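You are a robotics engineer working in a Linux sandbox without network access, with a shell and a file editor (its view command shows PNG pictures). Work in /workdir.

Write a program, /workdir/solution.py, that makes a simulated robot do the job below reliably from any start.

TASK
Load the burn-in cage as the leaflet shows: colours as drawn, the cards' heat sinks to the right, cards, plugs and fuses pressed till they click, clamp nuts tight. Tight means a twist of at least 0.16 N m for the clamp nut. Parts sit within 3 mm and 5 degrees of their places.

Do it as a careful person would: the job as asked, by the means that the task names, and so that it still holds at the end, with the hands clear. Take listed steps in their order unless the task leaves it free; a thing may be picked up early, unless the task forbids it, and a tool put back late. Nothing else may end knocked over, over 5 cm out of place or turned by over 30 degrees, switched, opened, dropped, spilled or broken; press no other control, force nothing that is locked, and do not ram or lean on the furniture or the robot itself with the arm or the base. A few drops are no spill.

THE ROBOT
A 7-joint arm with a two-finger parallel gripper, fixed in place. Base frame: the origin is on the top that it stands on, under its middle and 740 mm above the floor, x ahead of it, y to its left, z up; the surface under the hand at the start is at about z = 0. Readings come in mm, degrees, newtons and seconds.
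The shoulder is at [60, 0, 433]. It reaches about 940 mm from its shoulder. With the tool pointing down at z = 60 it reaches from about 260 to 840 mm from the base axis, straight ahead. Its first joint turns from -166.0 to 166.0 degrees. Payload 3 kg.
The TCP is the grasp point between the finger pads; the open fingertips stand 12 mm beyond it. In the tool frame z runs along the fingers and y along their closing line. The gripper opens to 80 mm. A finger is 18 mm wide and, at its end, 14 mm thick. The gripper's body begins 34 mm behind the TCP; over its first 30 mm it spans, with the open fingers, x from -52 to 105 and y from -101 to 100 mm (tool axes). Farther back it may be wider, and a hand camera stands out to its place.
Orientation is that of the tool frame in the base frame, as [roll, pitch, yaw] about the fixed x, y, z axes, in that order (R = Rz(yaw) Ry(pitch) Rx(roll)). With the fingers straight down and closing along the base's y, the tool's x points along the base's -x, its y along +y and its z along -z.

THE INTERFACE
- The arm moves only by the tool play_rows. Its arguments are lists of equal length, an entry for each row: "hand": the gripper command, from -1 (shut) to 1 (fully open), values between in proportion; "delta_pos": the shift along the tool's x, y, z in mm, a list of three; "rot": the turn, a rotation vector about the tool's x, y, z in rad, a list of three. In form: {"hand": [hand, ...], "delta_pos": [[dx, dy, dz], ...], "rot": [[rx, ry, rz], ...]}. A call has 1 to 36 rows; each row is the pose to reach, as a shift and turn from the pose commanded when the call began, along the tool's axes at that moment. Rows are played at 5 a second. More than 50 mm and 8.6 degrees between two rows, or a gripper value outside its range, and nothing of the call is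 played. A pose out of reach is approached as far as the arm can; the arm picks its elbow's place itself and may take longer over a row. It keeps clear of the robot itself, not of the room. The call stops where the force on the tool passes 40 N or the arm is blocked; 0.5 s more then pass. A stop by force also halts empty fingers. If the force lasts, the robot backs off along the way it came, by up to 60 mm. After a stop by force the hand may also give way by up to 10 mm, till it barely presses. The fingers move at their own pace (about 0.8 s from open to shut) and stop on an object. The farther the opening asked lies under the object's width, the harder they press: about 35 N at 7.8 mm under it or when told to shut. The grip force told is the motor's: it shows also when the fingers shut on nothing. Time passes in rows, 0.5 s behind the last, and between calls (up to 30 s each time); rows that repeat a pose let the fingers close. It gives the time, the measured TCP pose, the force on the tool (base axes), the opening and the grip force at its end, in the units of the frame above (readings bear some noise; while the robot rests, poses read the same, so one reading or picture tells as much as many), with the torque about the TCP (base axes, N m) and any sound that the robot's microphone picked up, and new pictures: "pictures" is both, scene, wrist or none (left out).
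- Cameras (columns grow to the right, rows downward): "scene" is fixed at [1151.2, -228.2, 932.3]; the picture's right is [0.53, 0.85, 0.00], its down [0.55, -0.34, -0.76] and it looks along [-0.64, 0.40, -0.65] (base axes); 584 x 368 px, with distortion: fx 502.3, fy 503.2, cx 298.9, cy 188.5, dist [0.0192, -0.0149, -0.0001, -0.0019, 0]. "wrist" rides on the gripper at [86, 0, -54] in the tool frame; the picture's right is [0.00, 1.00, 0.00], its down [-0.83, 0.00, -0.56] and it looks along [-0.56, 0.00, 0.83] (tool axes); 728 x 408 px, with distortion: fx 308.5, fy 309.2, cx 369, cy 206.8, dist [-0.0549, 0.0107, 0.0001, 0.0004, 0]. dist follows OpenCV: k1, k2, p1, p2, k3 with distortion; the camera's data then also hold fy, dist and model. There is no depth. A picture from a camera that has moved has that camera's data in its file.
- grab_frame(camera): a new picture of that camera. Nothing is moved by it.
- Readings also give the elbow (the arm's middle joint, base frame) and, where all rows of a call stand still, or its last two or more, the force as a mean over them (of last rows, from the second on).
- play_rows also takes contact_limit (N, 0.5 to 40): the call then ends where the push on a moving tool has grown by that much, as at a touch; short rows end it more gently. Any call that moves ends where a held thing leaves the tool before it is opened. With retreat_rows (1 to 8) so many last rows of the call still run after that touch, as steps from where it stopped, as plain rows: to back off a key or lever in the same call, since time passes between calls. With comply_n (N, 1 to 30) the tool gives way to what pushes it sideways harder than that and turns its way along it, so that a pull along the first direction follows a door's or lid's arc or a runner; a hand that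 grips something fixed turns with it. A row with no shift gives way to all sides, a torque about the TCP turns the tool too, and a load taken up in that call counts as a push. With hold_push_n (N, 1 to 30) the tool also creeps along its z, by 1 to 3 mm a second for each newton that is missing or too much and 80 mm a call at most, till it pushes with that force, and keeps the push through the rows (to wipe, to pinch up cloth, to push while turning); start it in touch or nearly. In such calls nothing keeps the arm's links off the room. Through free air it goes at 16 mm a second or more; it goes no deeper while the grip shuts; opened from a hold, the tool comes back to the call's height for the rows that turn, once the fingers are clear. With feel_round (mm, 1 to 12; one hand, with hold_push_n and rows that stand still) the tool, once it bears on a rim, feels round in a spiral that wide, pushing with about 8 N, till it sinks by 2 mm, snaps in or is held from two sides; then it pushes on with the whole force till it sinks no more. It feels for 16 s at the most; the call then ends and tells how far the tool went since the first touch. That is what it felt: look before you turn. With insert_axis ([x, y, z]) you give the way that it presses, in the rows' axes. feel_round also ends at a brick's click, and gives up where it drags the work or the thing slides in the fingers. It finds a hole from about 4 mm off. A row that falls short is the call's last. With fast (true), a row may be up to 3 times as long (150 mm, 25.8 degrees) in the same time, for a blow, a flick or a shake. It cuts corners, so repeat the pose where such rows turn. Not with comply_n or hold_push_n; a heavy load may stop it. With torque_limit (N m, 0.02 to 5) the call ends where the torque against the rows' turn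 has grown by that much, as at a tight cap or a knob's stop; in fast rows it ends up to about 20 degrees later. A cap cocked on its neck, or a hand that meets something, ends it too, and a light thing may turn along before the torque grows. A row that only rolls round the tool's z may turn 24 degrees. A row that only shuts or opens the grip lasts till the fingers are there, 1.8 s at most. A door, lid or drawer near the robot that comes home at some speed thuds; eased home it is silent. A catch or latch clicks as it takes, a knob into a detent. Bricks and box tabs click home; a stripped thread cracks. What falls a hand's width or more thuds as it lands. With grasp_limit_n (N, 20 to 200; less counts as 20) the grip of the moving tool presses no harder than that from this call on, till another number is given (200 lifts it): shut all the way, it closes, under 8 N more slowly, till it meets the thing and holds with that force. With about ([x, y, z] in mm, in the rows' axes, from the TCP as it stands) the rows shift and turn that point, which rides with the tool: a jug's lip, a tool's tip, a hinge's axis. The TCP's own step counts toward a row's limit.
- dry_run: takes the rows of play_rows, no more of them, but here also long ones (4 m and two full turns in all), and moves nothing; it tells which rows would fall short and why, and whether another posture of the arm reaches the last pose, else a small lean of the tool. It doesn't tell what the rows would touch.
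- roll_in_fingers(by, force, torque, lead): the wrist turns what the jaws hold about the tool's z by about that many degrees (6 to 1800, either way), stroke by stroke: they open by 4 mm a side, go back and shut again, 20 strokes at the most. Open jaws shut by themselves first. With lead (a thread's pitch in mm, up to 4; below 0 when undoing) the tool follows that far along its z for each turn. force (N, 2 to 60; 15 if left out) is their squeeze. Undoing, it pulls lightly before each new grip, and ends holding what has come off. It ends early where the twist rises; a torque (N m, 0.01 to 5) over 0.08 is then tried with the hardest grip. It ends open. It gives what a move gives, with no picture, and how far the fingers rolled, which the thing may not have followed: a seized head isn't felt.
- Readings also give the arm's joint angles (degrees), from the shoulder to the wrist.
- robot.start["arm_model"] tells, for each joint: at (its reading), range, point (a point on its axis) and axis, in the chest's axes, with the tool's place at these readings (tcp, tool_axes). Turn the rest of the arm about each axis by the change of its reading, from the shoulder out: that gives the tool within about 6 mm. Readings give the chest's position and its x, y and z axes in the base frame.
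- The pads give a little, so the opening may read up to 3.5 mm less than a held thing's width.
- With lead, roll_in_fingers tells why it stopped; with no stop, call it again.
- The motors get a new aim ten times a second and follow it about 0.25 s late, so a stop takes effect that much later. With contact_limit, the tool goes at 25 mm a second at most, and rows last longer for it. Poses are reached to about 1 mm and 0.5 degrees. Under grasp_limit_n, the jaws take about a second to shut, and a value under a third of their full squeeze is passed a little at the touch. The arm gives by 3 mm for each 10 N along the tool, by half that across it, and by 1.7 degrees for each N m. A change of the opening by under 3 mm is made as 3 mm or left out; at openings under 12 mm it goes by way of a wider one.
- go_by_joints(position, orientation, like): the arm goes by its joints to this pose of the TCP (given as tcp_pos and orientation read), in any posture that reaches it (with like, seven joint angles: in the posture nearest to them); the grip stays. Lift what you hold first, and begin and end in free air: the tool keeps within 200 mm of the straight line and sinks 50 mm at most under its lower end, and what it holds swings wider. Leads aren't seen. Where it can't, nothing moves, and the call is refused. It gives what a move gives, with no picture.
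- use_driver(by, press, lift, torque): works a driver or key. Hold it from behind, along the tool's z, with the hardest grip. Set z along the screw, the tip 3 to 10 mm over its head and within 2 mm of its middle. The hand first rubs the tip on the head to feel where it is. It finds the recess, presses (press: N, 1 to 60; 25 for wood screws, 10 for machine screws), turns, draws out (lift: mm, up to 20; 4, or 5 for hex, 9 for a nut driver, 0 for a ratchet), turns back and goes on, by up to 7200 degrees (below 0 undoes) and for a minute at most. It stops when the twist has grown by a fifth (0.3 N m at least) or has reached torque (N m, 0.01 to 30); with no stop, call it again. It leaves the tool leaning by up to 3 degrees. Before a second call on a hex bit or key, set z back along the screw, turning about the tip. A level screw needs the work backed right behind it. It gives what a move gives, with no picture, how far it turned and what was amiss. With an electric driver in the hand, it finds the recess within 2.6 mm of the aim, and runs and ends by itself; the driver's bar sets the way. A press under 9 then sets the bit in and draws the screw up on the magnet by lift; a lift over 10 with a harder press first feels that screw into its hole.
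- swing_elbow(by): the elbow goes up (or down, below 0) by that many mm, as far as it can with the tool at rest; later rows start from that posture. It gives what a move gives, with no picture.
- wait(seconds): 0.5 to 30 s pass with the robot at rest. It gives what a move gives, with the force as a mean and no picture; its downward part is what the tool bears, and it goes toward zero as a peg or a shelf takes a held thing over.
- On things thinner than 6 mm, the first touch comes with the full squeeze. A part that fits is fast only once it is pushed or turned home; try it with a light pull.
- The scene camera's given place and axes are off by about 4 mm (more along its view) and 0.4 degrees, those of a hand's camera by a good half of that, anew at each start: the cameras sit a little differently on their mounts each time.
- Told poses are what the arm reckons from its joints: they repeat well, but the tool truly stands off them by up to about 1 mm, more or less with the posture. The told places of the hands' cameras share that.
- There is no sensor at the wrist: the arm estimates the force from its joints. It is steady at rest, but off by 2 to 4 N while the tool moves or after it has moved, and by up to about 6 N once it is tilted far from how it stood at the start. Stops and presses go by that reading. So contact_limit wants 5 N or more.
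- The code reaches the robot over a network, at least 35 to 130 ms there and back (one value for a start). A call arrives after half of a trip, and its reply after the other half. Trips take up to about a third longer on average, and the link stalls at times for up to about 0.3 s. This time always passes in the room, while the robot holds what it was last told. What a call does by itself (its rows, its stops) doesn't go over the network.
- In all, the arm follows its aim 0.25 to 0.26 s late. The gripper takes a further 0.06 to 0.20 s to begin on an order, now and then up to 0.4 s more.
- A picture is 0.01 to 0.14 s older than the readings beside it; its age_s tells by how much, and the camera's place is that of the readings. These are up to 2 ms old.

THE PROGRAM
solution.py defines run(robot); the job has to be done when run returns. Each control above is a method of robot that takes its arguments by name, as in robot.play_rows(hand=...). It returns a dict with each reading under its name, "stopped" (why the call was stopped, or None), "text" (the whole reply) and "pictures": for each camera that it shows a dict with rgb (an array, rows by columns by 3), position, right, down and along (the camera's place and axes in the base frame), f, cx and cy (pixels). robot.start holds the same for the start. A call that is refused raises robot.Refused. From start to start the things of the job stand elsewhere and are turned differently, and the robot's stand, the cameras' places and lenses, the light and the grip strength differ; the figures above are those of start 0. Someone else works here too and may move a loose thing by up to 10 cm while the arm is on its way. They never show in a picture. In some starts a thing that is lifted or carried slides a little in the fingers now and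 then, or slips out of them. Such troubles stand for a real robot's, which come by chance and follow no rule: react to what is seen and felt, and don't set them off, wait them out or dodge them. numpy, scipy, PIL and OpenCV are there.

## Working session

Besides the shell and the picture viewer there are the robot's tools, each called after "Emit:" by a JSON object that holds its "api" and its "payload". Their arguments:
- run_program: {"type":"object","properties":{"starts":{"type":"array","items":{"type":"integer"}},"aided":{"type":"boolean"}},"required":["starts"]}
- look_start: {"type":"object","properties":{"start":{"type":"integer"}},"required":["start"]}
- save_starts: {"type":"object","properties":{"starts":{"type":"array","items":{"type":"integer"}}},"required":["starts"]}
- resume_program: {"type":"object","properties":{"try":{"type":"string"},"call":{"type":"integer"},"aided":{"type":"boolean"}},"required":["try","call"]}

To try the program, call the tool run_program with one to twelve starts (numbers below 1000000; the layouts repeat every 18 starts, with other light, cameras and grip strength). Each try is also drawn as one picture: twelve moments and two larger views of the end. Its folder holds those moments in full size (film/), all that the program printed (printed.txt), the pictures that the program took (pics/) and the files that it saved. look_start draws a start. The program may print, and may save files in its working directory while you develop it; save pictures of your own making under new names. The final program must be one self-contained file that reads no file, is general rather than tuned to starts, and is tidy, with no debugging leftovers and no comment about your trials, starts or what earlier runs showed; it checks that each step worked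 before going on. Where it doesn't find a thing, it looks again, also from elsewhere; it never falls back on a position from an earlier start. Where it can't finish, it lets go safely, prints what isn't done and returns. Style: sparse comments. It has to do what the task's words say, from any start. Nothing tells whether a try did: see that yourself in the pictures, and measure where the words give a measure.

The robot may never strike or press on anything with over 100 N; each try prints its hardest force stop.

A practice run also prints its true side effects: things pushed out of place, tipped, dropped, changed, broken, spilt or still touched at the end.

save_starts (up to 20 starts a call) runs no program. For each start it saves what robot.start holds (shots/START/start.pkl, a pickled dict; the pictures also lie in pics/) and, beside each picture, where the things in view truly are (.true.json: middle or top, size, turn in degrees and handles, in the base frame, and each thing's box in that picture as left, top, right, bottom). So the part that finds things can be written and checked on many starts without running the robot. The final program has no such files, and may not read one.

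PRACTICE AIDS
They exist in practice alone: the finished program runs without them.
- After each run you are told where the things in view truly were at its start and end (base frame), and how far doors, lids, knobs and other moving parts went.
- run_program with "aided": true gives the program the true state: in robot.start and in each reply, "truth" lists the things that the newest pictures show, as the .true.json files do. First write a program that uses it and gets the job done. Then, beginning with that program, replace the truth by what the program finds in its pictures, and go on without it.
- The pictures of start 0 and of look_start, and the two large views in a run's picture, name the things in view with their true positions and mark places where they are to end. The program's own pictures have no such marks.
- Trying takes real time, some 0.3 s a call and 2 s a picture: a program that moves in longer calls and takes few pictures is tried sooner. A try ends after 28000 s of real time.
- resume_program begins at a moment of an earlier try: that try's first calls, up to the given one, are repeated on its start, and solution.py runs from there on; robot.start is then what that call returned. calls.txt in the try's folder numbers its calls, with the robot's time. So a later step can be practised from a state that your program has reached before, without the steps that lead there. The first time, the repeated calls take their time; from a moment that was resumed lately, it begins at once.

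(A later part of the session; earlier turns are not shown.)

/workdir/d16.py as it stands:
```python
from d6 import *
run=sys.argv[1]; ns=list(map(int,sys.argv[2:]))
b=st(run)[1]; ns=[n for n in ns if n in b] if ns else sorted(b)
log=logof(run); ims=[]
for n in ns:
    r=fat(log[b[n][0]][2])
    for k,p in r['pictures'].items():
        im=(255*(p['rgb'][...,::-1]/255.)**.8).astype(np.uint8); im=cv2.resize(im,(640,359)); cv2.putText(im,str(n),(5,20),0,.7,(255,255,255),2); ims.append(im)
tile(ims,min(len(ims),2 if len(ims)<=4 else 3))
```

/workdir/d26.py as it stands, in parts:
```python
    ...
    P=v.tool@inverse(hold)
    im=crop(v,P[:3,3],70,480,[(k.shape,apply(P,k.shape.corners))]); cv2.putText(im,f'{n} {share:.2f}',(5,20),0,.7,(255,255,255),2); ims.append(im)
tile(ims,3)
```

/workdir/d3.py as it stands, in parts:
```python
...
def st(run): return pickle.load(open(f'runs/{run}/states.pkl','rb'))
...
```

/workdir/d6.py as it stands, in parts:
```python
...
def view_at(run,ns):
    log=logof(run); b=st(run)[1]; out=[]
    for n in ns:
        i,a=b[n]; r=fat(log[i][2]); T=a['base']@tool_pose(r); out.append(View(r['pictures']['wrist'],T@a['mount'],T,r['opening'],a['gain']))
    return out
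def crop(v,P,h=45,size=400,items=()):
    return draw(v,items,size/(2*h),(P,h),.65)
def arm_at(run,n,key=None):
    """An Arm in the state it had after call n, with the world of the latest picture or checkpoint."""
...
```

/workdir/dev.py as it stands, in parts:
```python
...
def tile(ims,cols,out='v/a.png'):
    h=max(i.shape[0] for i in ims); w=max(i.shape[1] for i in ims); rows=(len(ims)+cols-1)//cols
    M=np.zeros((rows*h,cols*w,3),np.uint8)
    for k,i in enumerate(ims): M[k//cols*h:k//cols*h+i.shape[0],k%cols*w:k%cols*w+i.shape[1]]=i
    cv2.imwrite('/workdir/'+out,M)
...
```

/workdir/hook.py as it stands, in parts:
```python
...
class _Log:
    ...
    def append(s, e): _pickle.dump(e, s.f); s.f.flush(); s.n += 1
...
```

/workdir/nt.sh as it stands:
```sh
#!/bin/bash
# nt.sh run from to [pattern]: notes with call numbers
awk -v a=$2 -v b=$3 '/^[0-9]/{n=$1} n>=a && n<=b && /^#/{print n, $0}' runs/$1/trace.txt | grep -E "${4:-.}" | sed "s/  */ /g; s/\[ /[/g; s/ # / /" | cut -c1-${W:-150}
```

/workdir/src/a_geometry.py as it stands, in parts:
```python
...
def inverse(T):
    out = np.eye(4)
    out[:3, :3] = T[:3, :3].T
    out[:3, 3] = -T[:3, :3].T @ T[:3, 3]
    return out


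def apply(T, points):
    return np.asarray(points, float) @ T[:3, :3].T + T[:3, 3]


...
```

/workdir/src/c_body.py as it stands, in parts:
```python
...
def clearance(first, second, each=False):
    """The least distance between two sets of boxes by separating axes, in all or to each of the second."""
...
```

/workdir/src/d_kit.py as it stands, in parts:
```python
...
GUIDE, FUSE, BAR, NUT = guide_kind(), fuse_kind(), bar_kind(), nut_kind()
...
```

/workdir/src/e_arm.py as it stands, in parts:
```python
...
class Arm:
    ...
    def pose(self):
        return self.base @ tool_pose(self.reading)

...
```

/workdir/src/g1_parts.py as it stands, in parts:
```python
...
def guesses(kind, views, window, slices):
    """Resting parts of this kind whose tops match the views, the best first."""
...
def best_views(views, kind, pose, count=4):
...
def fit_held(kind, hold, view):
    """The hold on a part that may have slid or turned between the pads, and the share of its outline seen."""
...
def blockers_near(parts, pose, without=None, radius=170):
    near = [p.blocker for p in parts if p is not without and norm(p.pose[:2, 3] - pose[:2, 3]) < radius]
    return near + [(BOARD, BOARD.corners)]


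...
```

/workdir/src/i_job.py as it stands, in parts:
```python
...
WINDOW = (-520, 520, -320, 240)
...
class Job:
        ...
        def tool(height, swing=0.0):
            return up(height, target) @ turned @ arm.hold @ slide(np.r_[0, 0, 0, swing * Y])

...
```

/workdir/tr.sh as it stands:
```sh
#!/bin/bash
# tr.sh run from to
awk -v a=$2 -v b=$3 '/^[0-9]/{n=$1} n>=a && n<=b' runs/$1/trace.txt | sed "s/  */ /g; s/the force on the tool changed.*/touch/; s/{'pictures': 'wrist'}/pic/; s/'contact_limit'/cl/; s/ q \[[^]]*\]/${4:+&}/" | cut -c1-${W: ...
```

```bash
cd /workdir && cat src/b_vision.py
```

```text
# ---------------------------------------------------------------- pictures and model fitting

COLOURS, FAINT = ("red", "yellow", "blue"), ("white", "cream", "steel")
CONTRASTS = {
    "dark": (0.6, -1.0, 0.0), "green": (-0.9, 1.0, 0.0), "hole": (-0.2, -0.2, -0.2), "light": (0.4, 0.0, 0.3),
    "red": (0.8, -0.9, 0.0), "yellow": (0.45, 0.35, -0.9), "blue": (-0.45, -0.45, 0.9),
    "cream": (1.1, -0.2, -0.8), "white": (1.1, -0.2, -0.8), "metal": (1.0, -1.1, 0.4), "steel": (0.4, 0.0, 0.3),
}


class Photo:
    """A picture's pixels and the layers made from them; only the latest layers are kept."""

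    def __init__(self, pixels, gain):
        self.pixels, self.gain = pixels, np.float32(gain)

    @functools.lru_cache(8)
    def rgb(self):
        return self.pixels.astype(np.float32) * self.gain

    @functools.lru_cache(32)
    def map(self, tint):
        """A grey picture in which things of this tint stand out bright."""
        grey = np.ascontiguousarray(self.rgb() @ np.array(CONTRASTS[tint], np.float32))
        return cv2.GaussianBlur(grey, (0, 0), 1.0) if tint in ("cream", "white") else grey

    @functools.lru_cache(12)
    def purity(self, colour):
        """A colour's contrast as a share of the brightness, which shading leaves alone."""
        return cv2.GaussianBlur(self.map(colour) / (sum(cv2.split(self.rgb())) + 20), (0, 0), 0.8)

    @functools.lru_cache(40)
    def mask(self, tint):
        """How surely each pixel has this tint, from 0 to 1."""
        tint = {"white": "cream", "steel": "light"}.get(tint, tint)
        red, green, blue = cv2.split(cv2.GaussianBlur(self.rgb(), (0, 0), 0.8))
        total = red + green + blue + 20
        verdure = (green - (red + blue) / 2) / (green + 8)
        if tint in ("light", "dark"):
            small = np.clip(cv2.resize(total, None, fx=0.25, fy=0.25, interpolation=cv2.INTER_AREA) / 3, 0, 255)
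            around = 3.0 * cv2.resize(cv2.medianBlur(small.astype(np.uint8), 31), total.shape[::-1])
        masks = {
            "red": lambda: ramp((red - green) / total, 0.2, 0.3),
            "yellow": lambda: ramp((green - blue) / total, 0.12, 0.2) * ramp((red - green) / total, 0, 0.03),
            "blue": lambda: ramp((blue - red) / total, 0.14, 0.24),
            "cream": lambda: ramp((red - blue) / total, 0, 0.02) * ramp((red - blue) / total, 0.2, 0.12) * ramp(total, 130, 220),
            "light": lambda: ramp(total / around, 1.0, 1.2) * ramp(verdure, 0.1, 0.05),
            "dark": lambda: ramp(total / around, 0.9, 0.65) * ramp(verdure, 0.12, 0.07),
            "green": lambda: ramp(verdure, 0.25, 0.4),
            "mat": lambda: ramp(verdure, 0.04, 0.13)}
        return masks[tint]().astype(np.float32)


class View:
    """A photo with its camera's pose in the frame that the caller works in."""

    def __init__(self, picture, pose, tool=None, opening=80.0, gain=1.0):
        self.photo = Photo(picture["rgb"], gain)
        self.pose, self.tool, self.opening = pose, tool, opening
        self.focal = np.array([picture["f"], picture.get("fy", picture["f"])], float)
        self.centre = np.array([picture["cx"], picture["cy"]], float)
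        self.dist = np.array(picture.get("dist", np.zeros(5)), float)
        self.size = np.array(picture["rgb"].shape[1::-1])
        self.free = np.ones(picture["rgb"].shape[:2], np.uint8)
        if tool is not None:
            self.hide_fingers()

    @staticmethod
    def told_pose(picture):
        u, _, v = np.linalg.svd(np.array([picture[k] for k in ("right", "down", "along")], float).T)
        T = shift(*picture["position"])
        T[:3, :3] = u @ v
        return T

    def hide_fingers(self):
        half = self.opening / 2
        pad = [(x, half + y, z) for x in (-10, 10) for y in (-1, 15.5) for z in (-8, 13)]
        shank = [(x, half + y, z) for x in (-12, 12) for y, z in ((8, -7), (16, -7), (12, -35), (28, -22), (28, -35))]
        for part, side in itertools.product((pad, shank), (1, -1)):
            uv = self.project(apply(self.tool, np.array(part) * (1, side, 1)))
            cv2.fillConvexPoly(self.free, cv2.convexHull(np.round(uv).astype(np.int32)), 0)

    def hide_box(self, B):
        pixels = np.stack(np.meshgrid(*(np.arange(1.5, n, 4) for n in self.size)), -1)
        rays, eye = self.rays(pixels) @ B[:3, :3] + 1e-9, (self.pose[:3, 3] - B[:3, 3]) @ B[:3, :3]
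        near, far = (-np.sign(rays) * B[3, :3] - eye) / rays, (np.sign(rays) * B[3, :3] - eye) / rays
        missed = (near.max(1).clip(0) > far.min(1)).reshape(pixels.shape[:2]).astype(np.uint8)
        self.free &= cv2.resize(cv2.erode(missed, None), tuple(map(int, self.size)), interpolation=cv2.INTER_NEAREST)

    def without(self, groups):
        """A copy in which the hull of each group of points is hidden."""
        other = copy.copy(self)
        other.free = self.free.copy()
        for points in groups:
            if ((points - self.pose[:3, 3]) @ self.pose[:3, 2]).min() > 20:
                cv2.fillConvexPoly(other.free, cv2.convexHull(np.round(self.project(points)).astype(np.int32)), 0)
        other.free = cv2.erode(other.free, np.ones((5, 5), np.uint8))
        return other

    def project(self, points, pose=None):
        pose = self.pose if pose is None else pose
        q = (np.asarray(points, float) - pose[:3, 3]) @ pose[:3, :3]
        x, y = (np.clip(q[..., k] / np.maximum(q[..., 2], 1.0), -2.5, 2.5) for k in (0, 1))
        k1, k2, p1, p2, k3 = self.dist
        r2 = x * x + y * y
        g = 1 + r2 * (k1 + r2 * (k2 + r2 * k3))
        u = x * g + 2 * p1 * x * y + p2 * (r2 + 2 * x * x)
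        v = y * g + p1 * (r2 + 2 * y * y) + 2 * p2 * x * y
        return np.stack([u, v], -1) * self.focal + self.centre

    def rays(self, uv):
        K = np.array([[self.focal[0], 0, self.centre[0]], [0, self.focal[1], self.centre[1]], [0, 0, 1]])
        flat = cv2.undistortPoints(np.asarray(uv, float).reshape(-1, 1, 2), K, self.dist).reshape(-1, 2)
        return np.c_[flat, np.ones(len(flat))] @ self.pose[:3, :3].T

    def shows(self, uv, margin=3):
        inside = np.all((uv >= margin) & (uv <= self.size - 1 - margin), -1)
        ij = np.clip(np.round(uv), 0, self.size - 1).astype(int)
        return inside & (self.free[ij[..., 1], ij[..., 0]] > 0)


def ramp(values, zero, one):
    return np.clip((values - zero) / (one - zero), 0, 1)


def sample(image, uv):
    uv = np.asarray(uv, np.float32)
    grid = uv.reshape(-1, uv.shape[-2], 2)
    out = cv2.remap(image, grid, None, cv2.INTER_LINEAR, borderMode=cv2.BORDER_REPLICATE)
    return out.reshape(uv.shape[:-1] + image.shape[2:])


def rectangle(x, y, half_x, half_y):
    return [(x - half_x, y - half_y), (x + half_x, y - half_y), (x + half_x, y + half_y), (x - half_x, y + half_y)]


def circle(x, y, radius, sides=12):
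    return [(x + radius * np.cos(a), y + radius * np.sin(a)) for a in np.arange(sides) * 2 * np.pi / sides]


class Shape:
    """Convex prisms whose faces name the contrast that they show in, or two: in the shade and facing up."""

    def __init__(self):
        self.corners = np.zeros((0, 3))
        self.faces, self.tints, self.edges, self.solids, self.roundings = [], [], [], [], []

    def add(self, outline, z0, z1, top=None, sides=None, bottom=None, solid=True, pose=np.eye(4), rounding=0.0):
        n, c, f = len(outline), len(self.corners), len(self.faces)
        points = [(x, y, z) for z in (z0, z1) for x, y in outline]
        self.corners = np.vstack([self.corners, apply(pose, points)])
        for i in range(n):
            j = (i + 1) % n
            self.faces.append((c + i, c + j, c + n + j))
            self.edges += [(c + i, c + j, f + i, f + n + 1), (c + n + i, c + n + j, f + i, f + n),
                           (c + j, c + n + j, f + i, f + j)]
        self.faces += [(c + n, c + n + 1, c + n + 2), (c + 2, c + 1, c)]
        self.tints += [sides] * n + [top, bottom]
        self.roundings += [rounding] * (n + 2)
        if solid:
            self.solids.append(slice(f, f + n + 2))
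        return self

    def without(self, tint):
        other = copy.copy(self)
        other.tints = [None if name == tint else name for name in self.tints]
        return other

    def tints_when(self, normals):
        return [tint[int(normal[2] > 0.4)] if isinstance(tint, tuple) else tint for tint, normal in zip(self.tints, normals)]

    def planes(self, corners):
        a, b, c = corners[np.array(self.faces).T]
        normals = unit(np.cross(b - a, c - a))
        return normals, np.sum(normals * a, 1)

    def hides(self, corners, points, eye):
        normals, offsets = self.planes(corners)
        hidden = np.zeros(len(points), bool)
        for part in self.solids:
            depth = offsets[part] - 0.15 - points @ normals[part].T
            rate = (eye - points) @ normals[part].T
            t = depth / np.where(np.abs(rate) < 1e-9, 1e-9, rate)
            enter = np.where(rate < 0, t, 0).max(1).clip(0)
            hidden |= enter < np.where(rate >= 0, t, 1).min(1).clip(None, 1)
        return hidden

    def outline(self, corners, view, eye_pose, spacing):
        """Points on the borders of the tinted faces that face the camera."""
        eye = eye_pose[:3, 3]
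        normals, offsets = self.planes(corners)
        facing, tints = normals @ eye - offsets > 0, self.tints_when(normals)
        pixels = view.project(corners, eye_pose)
        found = []
        for i, j, f, g in self.edges:
            for a, b in ((f, g), (g, f)):
                if facing[a] and tints[a] and not (facing[b] and tints[b] == tints[a]):
                    count = int(np.clip(norm(pixels[i] - pixels[j]) / spacing, 1, 60))
                    out = unit(normals[b] - normals[a] * (normals[a] @ normals[b]))
                    inset = 0 * out
                    if self.roundings[a] and not facing[b]:
                        both = normals[a] + normals[b]
                        side = unit(np.cross(corners[j] - corners[i], corners[i] - eye))
                        inset = self.roundings[a] * (side * np.sign(side @ both) - both)
                    found += [(i, j, t, out, inset, tints[a]) for t in (np.arange(count) + 1) / (count + 1)]
        return [np.array(column) for column in zip(*found)]


class Edges:
    """The model's border points in one view, matched with the picture's edges."""

    def __init__(self, shape, corners, view, eye_pose, reach, blockers=(), spacing=4.0):
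        self.view, self.expected, self.count = view, 0, 0
        found = shape.outline(corners, view, eye_pose, spacing)
        if not found:
            return
        self.i, self.j, self.t, out, self.inset, tint = found
        points = self.points(corners)
        uv = view.project(points, eye_pose)
        along = unit(view.project(points + 0.3 * unit(corners[self.j] - corners[self.i]), eye_pose) - uv)
        normal = along[:, ::-1] * (1, -1)
        normal *= np.sign(np.sum(normal * (view.project(points + 0.3 * out, eye_pose) - uv), 1))[:, None]
        seen = view.shows(uv + 2 * normal) & view.shows(uv - 2 * normal)
        for other, its_corners in [(shape, corners), *blockers]:
            seen &= ~other.hides(its_corners, points - self.inset, eye_pose[:3, 3])
        steps = np.arange(-reach - 1.5, reach + 1.6, 0.5)
        lines = uv[:, None] + steps[:, None] * normal[:, None]
        fall = np.zeros((len(uv), len(steps) - 4), np.float32)
        possible = np.ones(fall.shape, bool)
        for name in set(tint):
            mine, plain = tint == name, name == "any" or name in FAINT and reach <= 3
            image = view.photo.rgb() if plain else view.photo.map(name)
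            profile = sum(sample(image, lines[mine] + s * along[mine, None]) for s in (-1, 0, 1)) / 3
            change = profile[:, :-4] - profile[:, 4:]
            fall[mine] = np.linalg.norm(change, axis=-1) / 2.5 if plain else change
            if name in COLOURS:
                within, beyond = (sample(view.photo.purity(name), lines[mine, 2:-2] + s * normal[mine, None]) for s in (-2.5, 2.5))
                possible[mine] = (within > 0.06) & (beyond < 0.75 * within)
        seen &= (tint != "any") | (reach <= 4)
        steps, rows = steps[2:-2], np.arange(len(uv))
        peaks = (fall[:, 1:-1] >= fall[:, :-2]) & (fall[:, 1:-1] > fall[:, 2:]) & possible[:, 1:-1]
        best = np.argmax(peaks * fall[:, 1:-1] / (1 + (steps[1:-1] / reach) ** 2), 1) + 1
        a, b, c = (fall[rows, best + k] for k in (-1, 0, 1))
        offset = steps[best] + 0.25 * np.clip((a - c) / np.minimum(a - 2 * b + c, -1e-6), -1, 1)
        keep = seen & peaks[rows, best - 1] & (b > 4)
        worth = np.where(np.isin(tint, COLOURS), 1.0, 0.5)
        self.expected, self.count, self.worth = worth[seen].sum(), int(keep.sum()), worth[keep]
        self.i, self.j, self.t, self.inset, self.normal = (a[keep] for a in (self.i, self.j, self.t, self.inset, normal))
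        self.target = (uv + offset[:, None] * normal)[keep]
        self.weight = np.clip(b[keep] / 18, 0, 1)

    def points(self, corners):
        return corners[self.i] + self.t[:, None] * (corners[self.j] - corners[self.i]) + self.inset

    def misses(self, corners, eye_pose):
        return np.sum((self.view.project(self.points(corners), eye_pose) - self.target) * self.normal, 1)


def fit(shape, views, state, spread, reaches, blockers=()):
    """Fits numbers x, which are about 0 within spread, to the views' edges.

    state(x) gives the shape's corners and the views' camera poses. Returns x and the share of
    the model's visible border that lies on an edge.
    """
    spread = np.asarray(spread, float)
    x, share = np.zeros(len(spread)), 0.0
    for reach in reaches:
        corners, eyes = state(x)
        matches = [Edges(shape, corners, v, eye, reach, blockers) for v, eye in zip(views, eyes)]
        if sum(m.count for m in matches) < 8:
            return x, 0.0

        def misses(x):
            corners, eyes = state(x)
            return np.concatenate([m.misses(corners, eye) for m, eye in zip(matches, eyes) if m.count])

        strength = np.concatenate([m.weight for m in matches if m.count])
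        r = misses(x)
        J = np.stack([(misses(x + 0.01 * e) - r) / 0.01 for e in np.eye(len(x))], 1)
        step = np.zeros(len(x))
        for scale in np.geomspace(reach, max(0.15 * reach, 0.5), 5):
            w = strength / (1 + ((r + J @ step) / scale) ** 2) ** 2 / max(1.0, scale)
            step = -np.linalg.solve((J.T * w) @ J + np.diag(spread ** -2), (J.T * w) @ r + x / spread ** 2)
        x = x + step
        worth = np.concatenate([m.worth for m in matches if m.count])
        share = float(worth[np.abs(r + J @ step) < 1.0].sum() / sum(m.expected for m in matches))
    return x, share
```

```bash
cd /workdir && cat d6.py | head -60 && cat > s1.py <<'E'
from d6 import *
run='021_start205'
ims=[]
for n in (532,533):
    v=view_at(run,[n])[0]; arm=arm_at(run,532); k=arm.held.kind
    h0=arm.hold
    hold,share=fit_held(k,h0,v)
    for h in (h0,hold):
        P=v.tool@inverse(h)
        im=crop(v,P[:3,3],40,400,[(k.shape,apply(P,k.shape.corners))]); cv2.putText(im,f'{n} {share:.2f}',(5,20),0,.7,(255,255,255),2); ims.append(im)
    ims.append(crop(v,P[:3,3],40,400,[]))
tile(ims,3)
E
python3 s1.py
```

```text
from d3 import *
KINDS={k.label:k for k in [GUIDE,FUSE,BAR,NUT,*CARDS.values(),*PLUGS.values()]}
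def state_at(run,n):
    b=st(run)[1]; return b[n][1]
def next_state(run,n):
    b=st(run)[1]; return b[min(k for k in b if k>n)][1]
def view_at(run,ns):
    log=logof(run); b=st(run)[1]; out=[]
    for n in ns:
        i,a=b[n]; r=fat(log[i][2]); T=a['base']@tool_pose(r); out.append(View(r['pictures']['wrist'],T@a['mount'],T,r['opening'],a['gain']))
    return out
def crop(v,P,h=45,size=400,items=()):
    return draw(v,items,size/(2*h),(P,h),.65)
def arm_at(run,n,key=None):
    """An Arm in the state it had after call n, with the world of the latest picture or checkpoint."""
    log=logof(run); cps,b=st(run); first=min(b); off=first-b[first][0]
    cands=[(k,0,v[1]) for k,v in b.items() if k<=n]+[(k,1,v['arm']) for k,v in cps.items() if k<=n]
    d=dict(max(cands,key=lambda c:c[:2])[2]) if cands else {}
    class R: start=fat(log[0][2])
    arm=Arm(R)
    if d:
        parts=[]
        for v in d.pop('parts'):
            p=Part(KINDS[v['kind']],v['pose']); vars(p).update({**v,'kind':p.kind}); parts.append(p)
        held=d.pop('held'); vars(arm).update(d); arm.parts=parts; arm.held=None if held is None else parts[held]
    arm.reading=fat(log[n-off if b else n][2]); arm.aim=arm.pose
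    return arm
```

View /workdir/v/a.png

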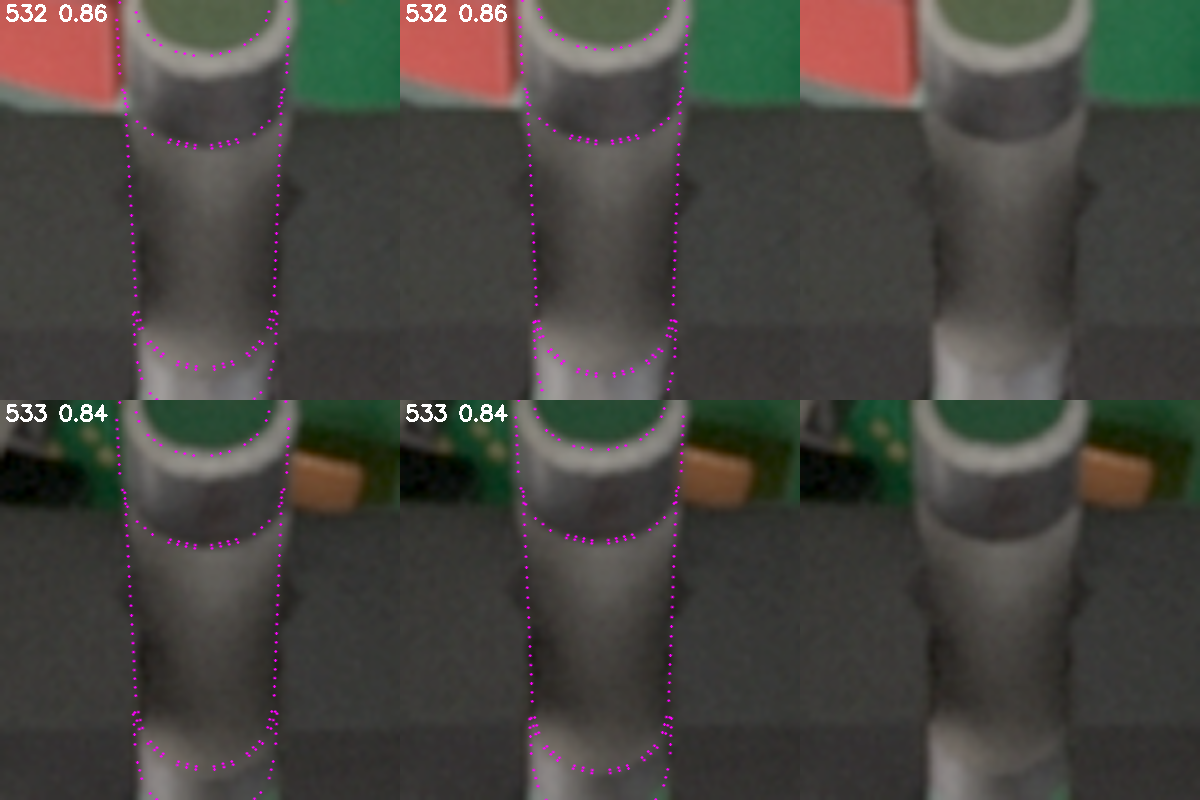

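```bash
cd /workdir && cat src/h_plan.py
```

```text
# ---------------------------------------------------------------- choosing grips

REGRIP_COST, FAILURE_COST = 14.0, 10.0
SKEWS = list(itertools.product(both_ways(12, 24), both_ways(12, 24)))[1:]


class Stance:
    """The hand round a part at a pose: the grip, the arm's joints and how wide the fingers may open."""

    def __init__(self, grip, pose, joints, opening, cost):
        self.grip, self.pose, self.joints, self.opening, self.cost = grip, pose, joints, opening, cost
        self.tool = pose @ grip.pose


def cheapest(options):
    return min(filter(None, options), key=lambda option: option.cost, default=None)


def swept(boxes, tool, heights):
    """Boxes that ride on the tool, at these heights on its way down to a pose."""
    return np.concatenate([carry(backed(height, tool), boxes) for height in heights])


def stance(arm, grip, pose, obstacles, cost=0.0, width=None):
    """How well the hand can come down on a part in this grip and leave again, or None."""
    tool, width = pose @ grip.pose, width or grip.width
    if tool[2, 2] > -0.45 or abs(tool[2, 1]) > 0.75:
        return None
    low = clearance(carry(tool, HAND_BOXES), GROUND_BOXES)
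    if low < 4 or clearance(carry(tool, finger_boxes(width + 4)), GROUND_BOXES) < 0.8:
        return None
    near = obstacles[clearance(box((-30, -30, -10), (30, 30, 60), shift(*tool[:3, 3]))[None], obstacles, each=True) < 150]
    low = min(low, clearance(swept(HAND_BOXES, tool, (0, 30, 70)), np.concatenate([near, carry(arm.base, TRUNK_BOXES)])))
    if low < 3:
        return None
    room, spare = -1.0, 0.0
    for play in (5.0, 3.5, 2.5, 1.5) if width else (0.0,):
        if (play or 5) > room:
            fingers = swept(finger_boxes(width + 2 * play), tool, (0, 14, 28, 50))
            room, spare = max((room, spare), (min(clearance(fingers, near), play or 5), play))
    found = room > 0.3 and arm.posture(tool)
    above = found and arm.posture(backed(60, tool), found[0])
    if not above:
        return None
    if clearance(arm_boxes([arm.shoulder @ f for f in link_frames(found[0])]), np.concatenate([obstacles, GROUND_BOXES])) < 10:
        return None
    cost += grip.cost + (found[1] + above[1]) / 2 + 8 * (1 + tool[2, 2]) + 12 * tool[2, 1] ** 2
    cost += 8 * max(0, 1 - room / 4) ** 2 + 8 * max(0, 1 - low / 14) ** 2 + max(0, np.abs(above[0] - found[0]).max() - 30) / 10
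    cost += FAILURE_COST * sum(np.all(np.array(gap(tool, failed)) < (6, 12)) for failed in arm.failures)
    return Stance(grip, pose, found[0], width + 2 * spare, cost)


def grips_as_it_lies(part, skews=((0, 0),)):
    """Grips from about above for a part in any pose; skews (roll, yaw) turn the closing line off square."""
    kind, down, found = part.kind, -part.pose[2, :3], []
    for (point, square, width, depth), (roll, yaw) in itertools.product(kind.holds, skews):
        closing = apply(turn(down, yaw) @ turn(unit(np.cross(square, down)), roll), square)
        skew = np.sqrt(max(0, 1 - (closing @ square) ** 2))
        if abs(closing @ down) < (0.6 if roll else 0.75):
            for lean in both_ways(15, 30, 45):
                along = apply(turn(closing, lean), unit(down - closing * (closing @ down)))
                cost = 3 + 4 * (width < 3) + 6 * (depth < 2) + 25 * skew
                final = kind.name in ("guide", "card", "bar") and skew < 0.01 and depth >= 2
                squaring = shift(*point) @ turn(unit(np.cross(closing, square)), np.degrees(np.arcsin(skew))) @ shift(*np.negative(point))
                for grip in pinch(point + depth * along, closing, along, width * (closing @ square) + 14 * skew, cost, final):
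                    grip.settled = Grip(squaring @ grip.pose, width, cost, final)
                    found.append(grip)
    return [grip for grip in found
            if clearance(swept(finger_boxes(grip.width + 2), part.pose @ grip.pose, (0, 12, 25, 40)), part.boxes) > 0.4
            and clearance(swept(HAND_BOXES, part.pose @ grip.pose, (0, 30)), part.boxes) > 4]


def taking(arm, kind, grip, pose, obstacles, skews=(0,)):
    """The best stance to pick a part up; in a skewed one, the closing fingers turn the part."""
    options = []
    for same, skew in itertools.product(kind.same, skews):
        across = kind.span(grip.pose[:3, 0]) * abs(np.sin(np.radians(skew)))
        width = grip.width * np.cos(np.radians(skew)) + across
        options.append(stance(arm, grip, about(pose, np.r_[0, 0, 0, 0, 0, skew]) @ same, obstacles, abs(skew) / 3, width))
    return cheapest(options)


def putting(arm, kind, grip, pose, obstacles):
    """The best stance to set a part down on the mat; it settles from a slight tilt, a card from a steep one."""
    options = []
    for same in kind.same:
        start = pose @ same
        closing = (start @ grip.pose)[:3, 1]
        if kind.name == "card" and abs(closing[2]) < 0.6:
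            start = about(start, np.r_[0, 0, 0, unit(np.cross(Z, closing)) * np.degrees(np.arcsin(closing[2]))])
        along = (start @ grip.pose)[:3, 2]
        for tilt in {"card": (0, 10, 35, 55, 68, 75), "guide": (0,)}.get(kind.name, (0, 10)):
            if not tilt or along[2] > -0.87:
                tilted = about(start, np.r_[0, 0, 0, unit(np.cross(Z, along)) * tilt])
                rise = apply(pose, kind.shape.corners)[:, 2].min() - apply(tilted, kind.shape.corners)[:, 2].min()
                aside = unit(along * (1, 1, 0)) * 40 * (1 - np.cos(np.radians(tilt)))
                options.append(stance(arm, grip, shift(*aside + rise * Z) @ tilted, obstacles, tilt / 10))
    return cheapest(options)


def free_spots(part, obstacles, count=6):
    """Open places on the mat, or on the table just in front of it, where a part can be set down."""
    size = min(part.kind.span(unit(np.ones(3))) / 2, 45)
    points = level_grid(MAT, 15, MAT_Z).reshape(-1, 3)
    front = np.array([(x, MAT[2] - size - 15, 0) for x in np.arange(MAT[0], MAT[1], 30)])
    points = np.vstack([points[inside(points, MAT) > size + 8], front])
    room = np.array([clearance(box((-1, -1, 0), (1, 1, 60), shift(*point))[None], obstacles) for point in points])
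    worth = np.minimum(room, size + 60) - np.linalg.norm(points - part.pose[:3, 3], axis=1) / 14 + 3 * points[:, 2]
    worth[room < size + 10] = -np.inf
    spots = []
    while len(spots) < count and np.isfinite(worth.max()):
        spots.append(points[np.argmax(worth)])
        worth[np.linalg.norm(points - spots[-1], axis=1) < max(55, 2 * size)] = -np.inf
    return spots


class Move:
    """One carry of a part, to its seat or to a place where it will rest and be gripped anew."""

    def __init__(self, cost, take, put, rest):
        self.cost, self.take, self.put, self.rest = cost, take, put, rest


class Planner:
    """Finds the cheapest chain of grips that brings a part to its seat."""

    def __init__(self, arm, part, seat, skewed=False):
        self.arm, self.part, self.kind, self.seat, self.skewed = arm, part, part.kind, seat, skewed
        self.obstacles = arm.obstacles(without=part)
        for name in ("take", "when_held", "floor", "when_lying"):
            setattr(self, name, functools.cache(getattr(self, name)))

    def stops(self):
        yaws = range(0, 180 if self.kind in (FUSE, BAR) else 360, 30)
        rests = [turn(Z, yaw) @ rest for rest in self.kind.lays for yaw in yaws if not (self.kind is NUT and yaw and rest[2, 2] > 0.5)]
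        poses = [Part(self.kind, shift(*spot) @ rest) for spot in free_spots(self.part, self.obstacles) for rest in rests]
        return [p.pose for p in poses if clearance(p.boxes, self.obstacles) > 6 and np.ptp(ground(p.blocker[1])) < 1]

    def first_grips(self):
        """The usual grips, and others too if the part lies askew or those do not reach it."""
        if self.skewed:
            return grips_as_it_lies(self.part, SKEWS)
        if not self.part.askew and any(self.take(None, grip) for grip in self.kind.grips):
            return self.kind.grips
        return self.kind.grips + grips_as_it_lies(self.part)

    def take(self, stop, grip):
        if stop is not None:
            return taking(self.arm, self.kind, grip, self.stops[stop], self.obstacles)
        if grip not in self.kind.grips:
            return stance(self.arm, grip, self.part.pose, self.obstacles)
        found = taking(self.arm, self.kind, grip, self.part.pose, self.obstacles)
        if not found and self.kind.name == "plug" and not grip.final and (self.part.pose @ grip.pose)[2, 2] < -0.9:
            found = taking(self.arm, self.kind, grip, self.part.pose, self.obstacles, (-25, -14, 14, 25))
        return found

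    def when_held(self, grip, regrips):
        if not regrips:
            ways = itertools.product(enumerate(self.kind.releases), self.kind.same if grip.final else [])
            put = cheapest(stance(self.arm, grip, up(height, self.seat) @ same, self.obstacles, 5 * k) for (k, height), same in ways)
            return put and Move(put.cost, None, put, None)
        best, floor = None, self.floor(regrips)
        for stop, rest in enumerate(self.stops):
            detour = norm(rest[:3, 3] - self.part.pose[:3, 3]) / 80
            steep = self.kind.name == "card" or any((rest @ same @ grip.pose)[2, 2] < -0.45 for same in self.kind.same)
            if steep and floor + detour + 2 < (best.cost if best else np.inf):
                then = self.when_lying(stop, regrips - 1)
                if then and REGRIP_COST + detour + then.cost < (best.cost if best else np.inf):
                    put = putting(self.arm, self.kind, grip, rest, self.obstacles)
                    best = cheapest([best, put and Move(put.cost + REGRIP_COST + detour + then.cost, None, put, rest)])
        return best

    def floor(self, regrips):
        """The least that a held part's way can cost with so many regrips."""
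        best = cheapest(self.when_held(grip, 0) for grip in self.kind.grips)
        return best.cost + (REGRIP_COST + 5 * (regrips > 1)) * regrips if best else np.inf

    def when_lying(self, stop, regrips):
        """The first move from a stop, or with None from where the part is, with just so many regrips."""
        best, ways = None, self.first_grips if stop is None else self.kind.grips
        takes = [self.take(stop, grip) for grip in ways if regrips or self.when_held(grip.settled, 0)]
        for rank, take in enumerate(sorted(filter(None, takes), key=lambda take: take.cost)):
            if not best or take.cost + self.floor(regrips) < best.cost and (rank < 12 or not regrips):
                then = self.when_held(take.grip.settled, regrips)
                best = cheapest([best, then and Move(take.cost + then.cost, take, then.put, then.rest)])
        return best

    def ways_to_lay_down(self, grip):
        """Moves that only free the hand, one for each free place; at need, the part is let go just over the ground."""
        for drop in (0, 4, 10):
            moves = []
            for _, rests in itertools.groupby(self.stops, key=lambda rest: tuple(rest[:2, 3])):
                puts = [(putting(self.arm, self.kind, grip, up(drop, rest), self.obstacles), rest) for rest in rests]
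                moves.append(cheapest(put and Move(put.cost, None, put, rest) for put, rest in puts))
            if any(moves):
                break
        return sorted(filter(None, moves), key=lambda move: move.cost)


def choose_move(arm, parts, seat, skewed=False):
    """Of these like parts, the one that is easiest to bring to the seat, and its first move."""
    planners, best = [Planner(arm, part, seat, skewed) for part in parts], (None, None)
    for regrips in range(4):
        for planner in planners:
            if best[1] and (best[1].cost < planner.floor(regrips) + 3 * regrips or regrips > 1 and planner.kind.name == "card"):
                continue
            move = planner.when_lying(None, regrips)
            if move and not (best[1] and best[1].cost <= move.cost):
                best = planner.part, move
    return best


def shove_goals(arm, part, obstacles):
    """Shifts along the ground, with a cost each, that leave a part where it can be gripped or has more room."""
    ways, goals = part.kind.grips + grips_as_it_lies(part), []
    least = np.minimum(clearance(part.boxes, obstacles, each=True), 1) - 4
    lengthwise = heading(part.pose[:, 0 if abs(part.pose[2, 0]) < 0.7 else 1])
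    for bearing in lengthwise + np.arange(0, 360, 30):
        for length in range(30, 241, 30):
            way = apply(turn(Z, bearing), X * length)
            pose, room = shift(*way) @ part.pose, clearance(carry(shift(*way), part.boxes), obstacles)
            if inside(pose[:3, 3], MAT) < min(inside(part.pose[:3, 3], MAT) - 5, 0):
                break
            cost = length / 15 - min(room, 30) / 2 + abs(norm((pose - arm.shoulder)[:2, 3]) - 520) / 10
            passed = np.concatenate([carry(shift(*way - unit(way) * back), part.boxes) for back in (0, 10, 20)])
            if np.any(clearance(passed, obstacles, each=True) < least):
                goals += [(cost + 20, way)] * (length == 30)
                break
            stances = filter(None, (stance(arm, grip, pose, obstacles) for grip in ways))
            goals.append((cost - 6 * len(list(itertools.islice(stances, 6))), way))
    return sorted(goals, key=lambda goal: goal[0])


def way_to_shove(arm, part):
    """A level stroke of the shut fingers that pushes a part to a better place, or None."""
    obstacles, best = arm.obstacles(without=part), None
    for cost, way in shove_goals(arm, part, obstacles):
        for B, yaw, lean in itertools.product(part.boxes[:3], range(0, 360, 45), both_ways(25, 50)):
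            if best and best.cost <= cost:
                return best
            spot = np.r_[B[:2, 3], max(B[2, 3] - 4, ground(B[:3, 3]) + 6)]
            grip = Grip(hand_down(spot, heading(way) + yaw, lean) @ shift(z=-12), 0, 0, False)
            fingers = swept(finger_boxes(0), grip.pose, (0, 30))
            start = next(d for d in range(-10, -300, -5) if clearance(carry(shift(*unit(way) * d), fingers), part.boxes) > 4)
            stops = start + np.linspace(0, norm(way) + 6, int(norm(way) / 20) + 2)
            stances = list(itertools.takewhile(bool, (stance(arm, grip, shift(*unit(way) * d), obstacles) for d in stops)))
            if len(stances) == len(stops) and clearance(swept(HAND_BOXES, stances[0].tool, (0, 30)), part.boxes) > 4:
                best = cheapest([best, Move(cost + max(s.cost for s in stances), stances[0], stances[-1], None)])
    return best
```

```bash
cd /workdir && W=170 ./nt.sh 021_start204 440 660 | grep -v "hold\|board" | head -70
```

```text
440 sight blue plug [241.7 -36.03 22.92] [0.17 0.07] 1.0
450 set in blue plug [-0.2 0.15 0.87]
451 pushed -0.7325208140900159 1
454 sits blue plug [0.26 -0.52 -0.2 ] [0.12 -0.08 0.19] 0.93
454 CHECKPOINT 454 step 14
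454 move fuse 2 [368, 12, 24] yaw15 lean-0/-0 w38+10 c0.0 [-45, -75, 55] yaw-90 lean-0/0 w38+10 c2.0
457 sight fuse [367.99 11.45 13.13] [0.19 0.08] 0.84
458 sight fuse [367.69 11.28 13.19] [0.34 0.2 ] 0.86
468 set in fuse [-0.25 0.8 3.15]
470 press way [-45, -75, 58] yaw-90 lean0/0 w0+0 c0.0
473 press 10 2.6 0
474 press 22 0.0 1
476 sits fuse [0.37 -0.4 -0.13] [-0.01 -0.07 0.28] 0.84
476 CHECKPOINT 476 step 15
476 move fuse 22 [364, -43, 22] yaw28 lean0/0 w10+5 c2.9 [254, -50, 22] yaw-0 lean-0/0 w10+10 c1.8
480 sight fuse [351.73 -49.85 13.15] [0.63 0.14] 0.9
481 sight fuse [351.74 -49.86 13.16] [0.01 0.17] 0.86
488 set down [0.02 -0.23 1.31]
490 CHECKPOINT 490 step 15
490 move fuse 2 [240, -50, 24] yaw-90 lean-0/0 w38+10 c0.0 [45, -75, 55] yaw-90 lean-0/0 w38+10 c2.0
492 sight fuse [238.13 -49.92 13.14] [1.91 0.15] 0.91
493 sight fuse [238.14 -49.76 13.15] [0.17 0.19] 0.78
502 set in fuse [0.49 0.93 4.54]
505 set in fuse [0.48 0.74 4.27]
507 press way [45, -75, 58] yaw-90 lean0/0 w0+0 c0.0
510 press 10 3.2 0
511 press 22 0.0 1
513 sits fuse [0.8 -0.42 -0.23] [-0.01 0.02 0.05] 0.83
513 CHECKPOINT 513 step 16
513 move bar 1 [260, 70, 29] yaw-180 lean0/0 w18+10 c0.0 [0, 37, 128] yaw-180 lean-0/0 w18+10 c0.5
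517 sight bar [260.71 69.58 19.95] [0.75 0.02] 1.0
518 sight bar [260.87 69.72 19.95] [0.21 0.03] 1.0
528 set in bar [0.54 -0.11 -0.73]
531 sits bar [0.09 -0.63 -0.92] [0.04 -0.46 -0.16] 0.97
531 CHECKPOINT 531 step 17
531 move nut 0 [270, 140, 26] yaw-106 lean0/-0 w23+10 c0.0 [-108, 37, 140] yaw-15 lean-0/0 w23+10 c0.0
534 sight nut [270.12 140.1 15.01] [0.19 0.07] 1.0
535 sight nut [270.3 140.34 15.06] [0.31 0.29] 1.0
544 set in nut [-0.17 -0.28 4.18]
545 rolled 1150.0 141.3 None
546 rolled 900.0 139.4 None
547 rolled 156.0 139.2 the twist at the wrist rose to the torque asked for
551 sits nut [0.06 -0.31 -0.12] [0.1 0.19 0.03] 0.7
551 CHECKPOINT 551 step 18
551 TROUBLE no nut was found within reach
558 sits nut [-0.4 -0.19 -0.02] [0.06 -0.12 0. ] 0.29
581 stock 19 nn[119,206,11]0.55
581 CHECKPOINT 581 step 18
581 shove [85, 216, 19] yaw-103 lean0/0 w0+0 c0.2 [120, 208, 19] yaw-103 lean0/0 w0+0 c0.4
586 TROUBLE no nut lay where it could be gripped
593 sits nut [-0.28 -0.09 -0.1 ] [0.02 -0.08 0. ] 0.2
648 stock 18
648 CHECKPOINT 648 step 18
648 TROUBLE no nut was found within reach
655 sits nut [-0.19 -0.06 -0.02] [0.03 -0.05 0. ] 0.21
```

```bash
cd /workdir && W=260 ./nt.sh 021_start204 0 70 "stock" ; W=170 ./tr.sh 021_start204 552 620 | grep -B1 "T clamp\|shove\|cl:" | head -40; python3 d16.py 021_start204 $(awk '/^[0-9]/{n=$1} n>=555 && n<=620 && /pictures/{print n}' runs/021_start204/trace.txt | sed -n '1p;2p;7p;8p;13p;14p;15p;19p;20p')
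```

```text
67 stock 18 gg[-258,96,33]0.72 gg[-258,152,33]0.65 bc[-355,18,50]0.69 yc[-210,18,50]0.67 bc[-283,18,50]0.66 rc[-174,18,50]0.63 rc[-247,18,50]0.63 yc[-319,18,50]0.58 yp[175,-72,23]0.80 yp[248,25,16]0.79 bp[294,-76,16]0.78 bp[302,28,16]0.74 rp[175,-10,23]0.71 rp
# CHECKPOINT 581 step 18
# shove [85, 216, 19] yaw-103 lean0/0 w0+0 c0.2 [120, 208, 19] yaw-103 lean0/0 w0+0 c0.4
--
584 go_b t1275 [ 85. 216.1 78.8] F [0. 0. 2.] o 0.0 
585 play t1278 [ 84.7 216. 19.3] F [1. 1. 2.] o 0.0 {cl: 6} 
586 play t1280 [119.9 207.4 18.7] F [2. 2. 2.] o 0.0 {cl: 9} 
```

View /workdir/v/a.png

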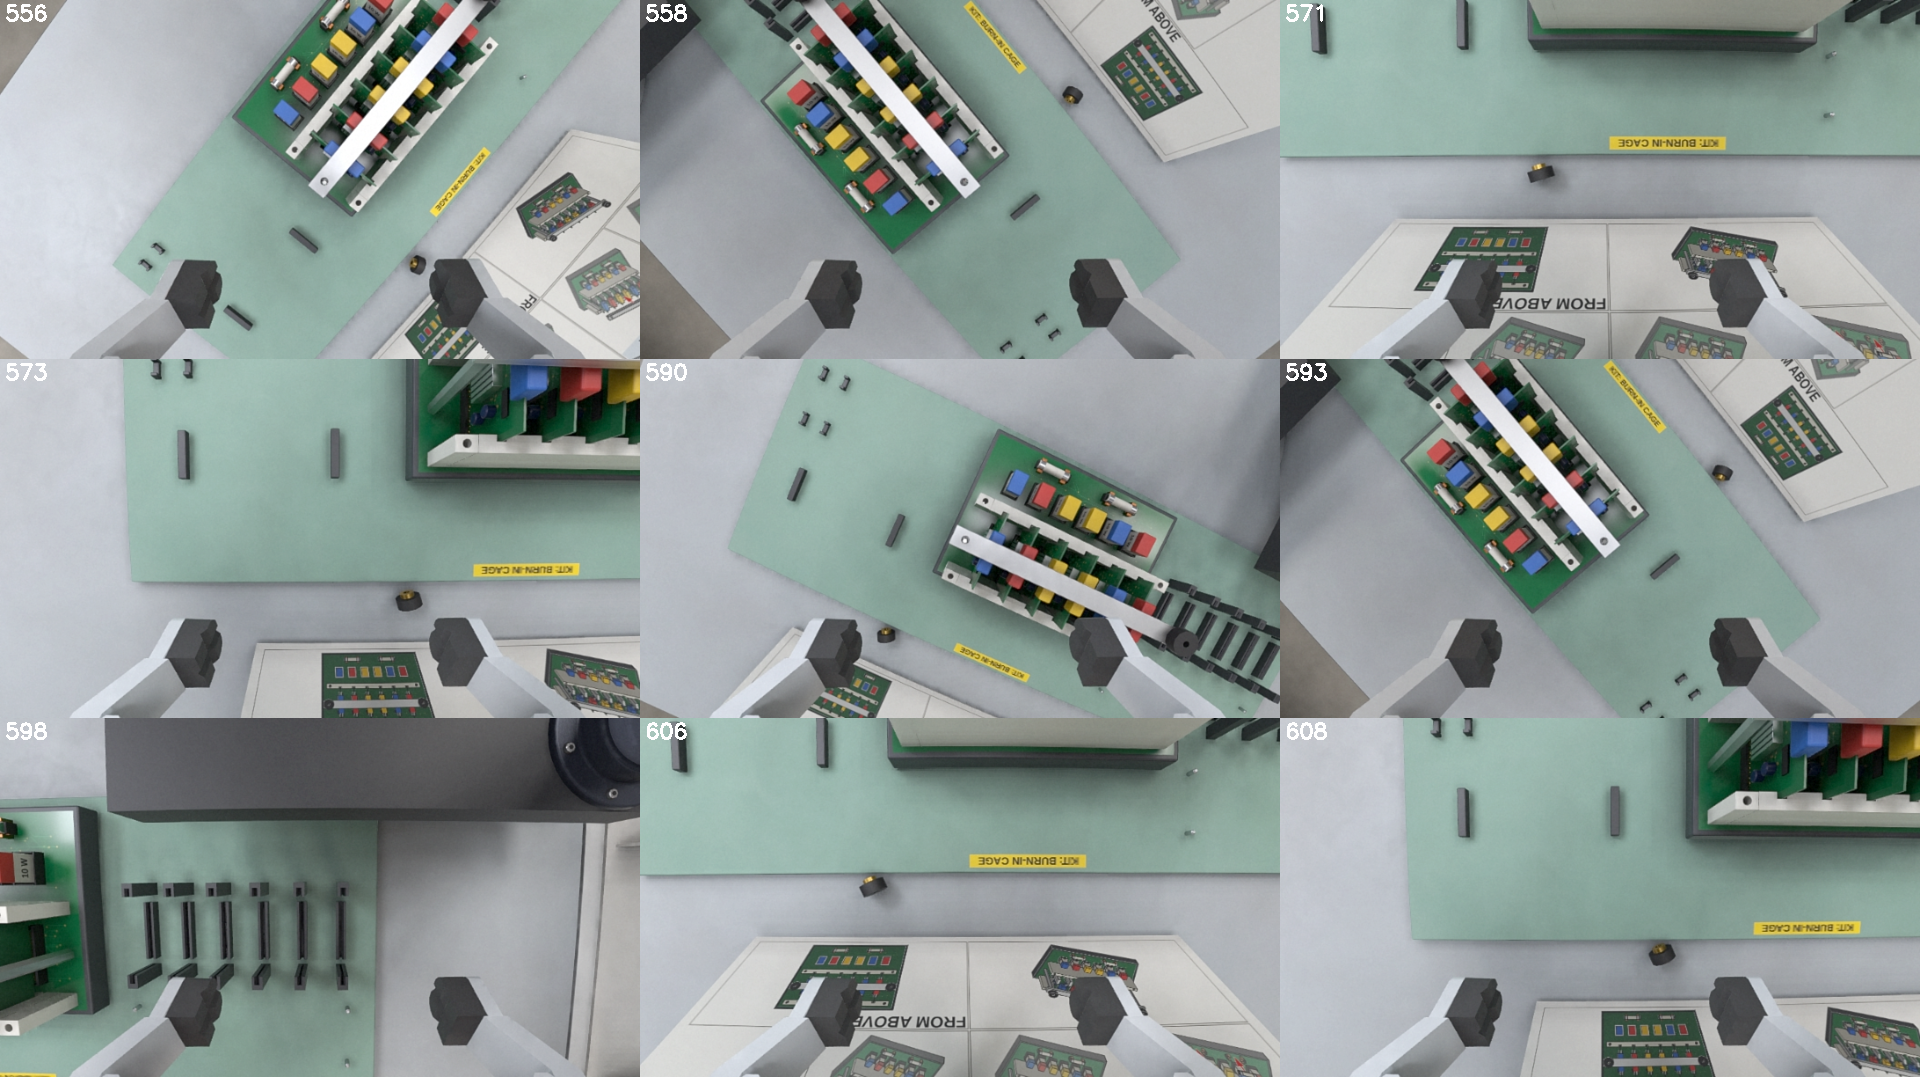

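```bash
cd /workdir && cat why.py | head -50; cat > s2.py <<'E'
from d6 import *
import re
run='021_start204'
b=st(run)[1]
for lo,hi in ((1,67),(552,581),(587,648)):
    ns=[n for n in b if lo<=n<=hi]
    if lo==1: ns=ns[-24:]
    views=view_at(run,ns); arm=arm_at(run,hi)
    known=[p for p in arm.parts if p.seated or p.kind is not NUT]
    gs=guesses(NUT,views,WINDOW,{})
    free=[g for g in gs if clearance(g.boxes,arm.fixtures['leaflet'])>-10 and all(clearance(g.boxes,p.boxes)>-3 for p in known)]
    print(lo,len(views),[(g.pose[:3,3].round().tolist(),round(g.score,2)) for g in free[:9]])
    for g in [g for g in gs if abs(g.pose[1,3]-205)<20 and abs(g.pose[0,3]-125)<40][:3]:
        near=best_views(views,NUT,g.pose); bl=blockers_near(known,g.pose)
        for m in (fit_resting,fit_askew):
            p,s=m(NUT,g.pose,near,bl); print('  ',g.pose[:3,3],round(g.score,2),m.__name__,p[:3,3],p[:3,2],round(s,2))
print(arm.fixtures['leaflet'])
E
python3 s2.py
```

```text
import collections, dev
_src=open('/workdir/src/h_plan.py').read(); _s=_src[_src.index('def stance'):_src.index('def grips_as_it')]
for _k,_r in enumerate(['angle','ground','hand','room/reach','links']): _s=_s.replace('return None',f'return "{_r}"' if _r!='room/reach' else 'return "room" if room<=0.3 else "reach" if not found else "above"',1)
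exec(_s.replace('def stance','def why_not'),vars(dev)); why_not=dev.why_not
def tally(rs): return dict(collections.Counter(r if isinstance(r,str) else 'ok' for r in rs))
1 24 [([270.0, 140.0, 15.0], 0.79), ([120.0, 210.0, 12.0], 0.56), ([-410.0, -178.0, 12.0], 0.55), ([-352.0, -84.0, 20.0], 0.52), ([-368.0, -84.0, 20.0], 0.5), ([270.0, 138.0, 20.0], 0.48), ([120.0, 208.0, 7.0], 0.44), ([-418.0, -182.0, 7.0], 0.43), ([-248.0, -84.0, 20.0], 0.39)]
   [120. 210.  12.] 0.56 fit_resting [118.58 209.38  11.96] [ 0.29 -0.96 -0.  ] 0.43
   [120. 210.  12.] 0.56 fit_askew [118.58 209.38  11.96] [ 0.29 -0.96 -0.  ] 0.43
   [120. 208.   7.] 0.44 fit_resting [119.3  206.67   7.01] [0. 0. 1.] 0.26
   [120. 208.   7.] 0.44 fit_askew [118.35 206.97   8.89] [0.06 0.66 0.75] 0.46
552 12 [([-358.0, -84.0, 20.0], 0.64), ([-334.0, -84.0, 20.0], 0.63), ([-304.0, -84.0, 20.0], 0.63), ([118.0, 210.0, 12.0], 0.58), ([-408.0, -86.0, 12.0], 0.55), ([-250.0, -84.0, 20.0], 0.51), ([-272.0, -172.0, 12.0], 0.45), ([-222.0, -84.0, 20.0], 0.45), ([-272.0, -184.0, 7.0], 0.44)]
   [118. 210.  12.] 0.58 fit_resting [118.5  209.38  11.98] [ 0.29 -0.96 -0.  ] 0.41
   [118. 210.  12.] 0.58 fit_askew [118.5  209.38  11.98] [ 0.29 -0.96 -0.  ] 0.41
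   [120. 206.   7.] 0.42 fit_resting [119.52 207.05   7.01] [-0. -0.  1.] 0.35
   [120. 206.   7.] 0.42 fit_askew [119.58 206.06  10.58] [-0.28  0.96  0.01] 0.94
587 24 [([-412.0, -178.0, 12.0], 0.52), ([142.0, 204.0, 12.0], 0.52), ([-350.0, -84.0, 20.0], 0.48), ([-386.0, -84.0, 18.0], 0.44), ([-418.0, -182.0, 7.0], 0.41), ([144.0, 206.0, 7.0], 0.38), ([-358.0, 58.0, 20.0], 0.36), ([-358.0, -20.0, 20.0], 0.34), ([-172.0, -20.0, 20.0], 0.34)]
   [142. 204.  12.] 0.52 fit_resting [144.35 204.48  11.98] [ 0.42 -0.91 -0.  ] 0.38
   [142. 204.  12.] 0.52 fit_askew [144.35 204.48  11.98] [ 0.42 -0.91 -0.  ] 0.38
   [144. 206.   7.] 0.38 fit_resting [144.73 204.8    8.79] [ 0.01 -0.01  1.  ] 0.28
   [144. 206.   7.] 0.38 fit_askew [146.   201.25   7.54] [ 0.52 -0.17  0.83] 0.49
[[[  1.    -0.     0.    57.51]
  [  0.     0.5   -0.87 390.58]
  [  0.     0.87   0.5   94.02]
  [215.   151.    76.5    1.  ]]]
```

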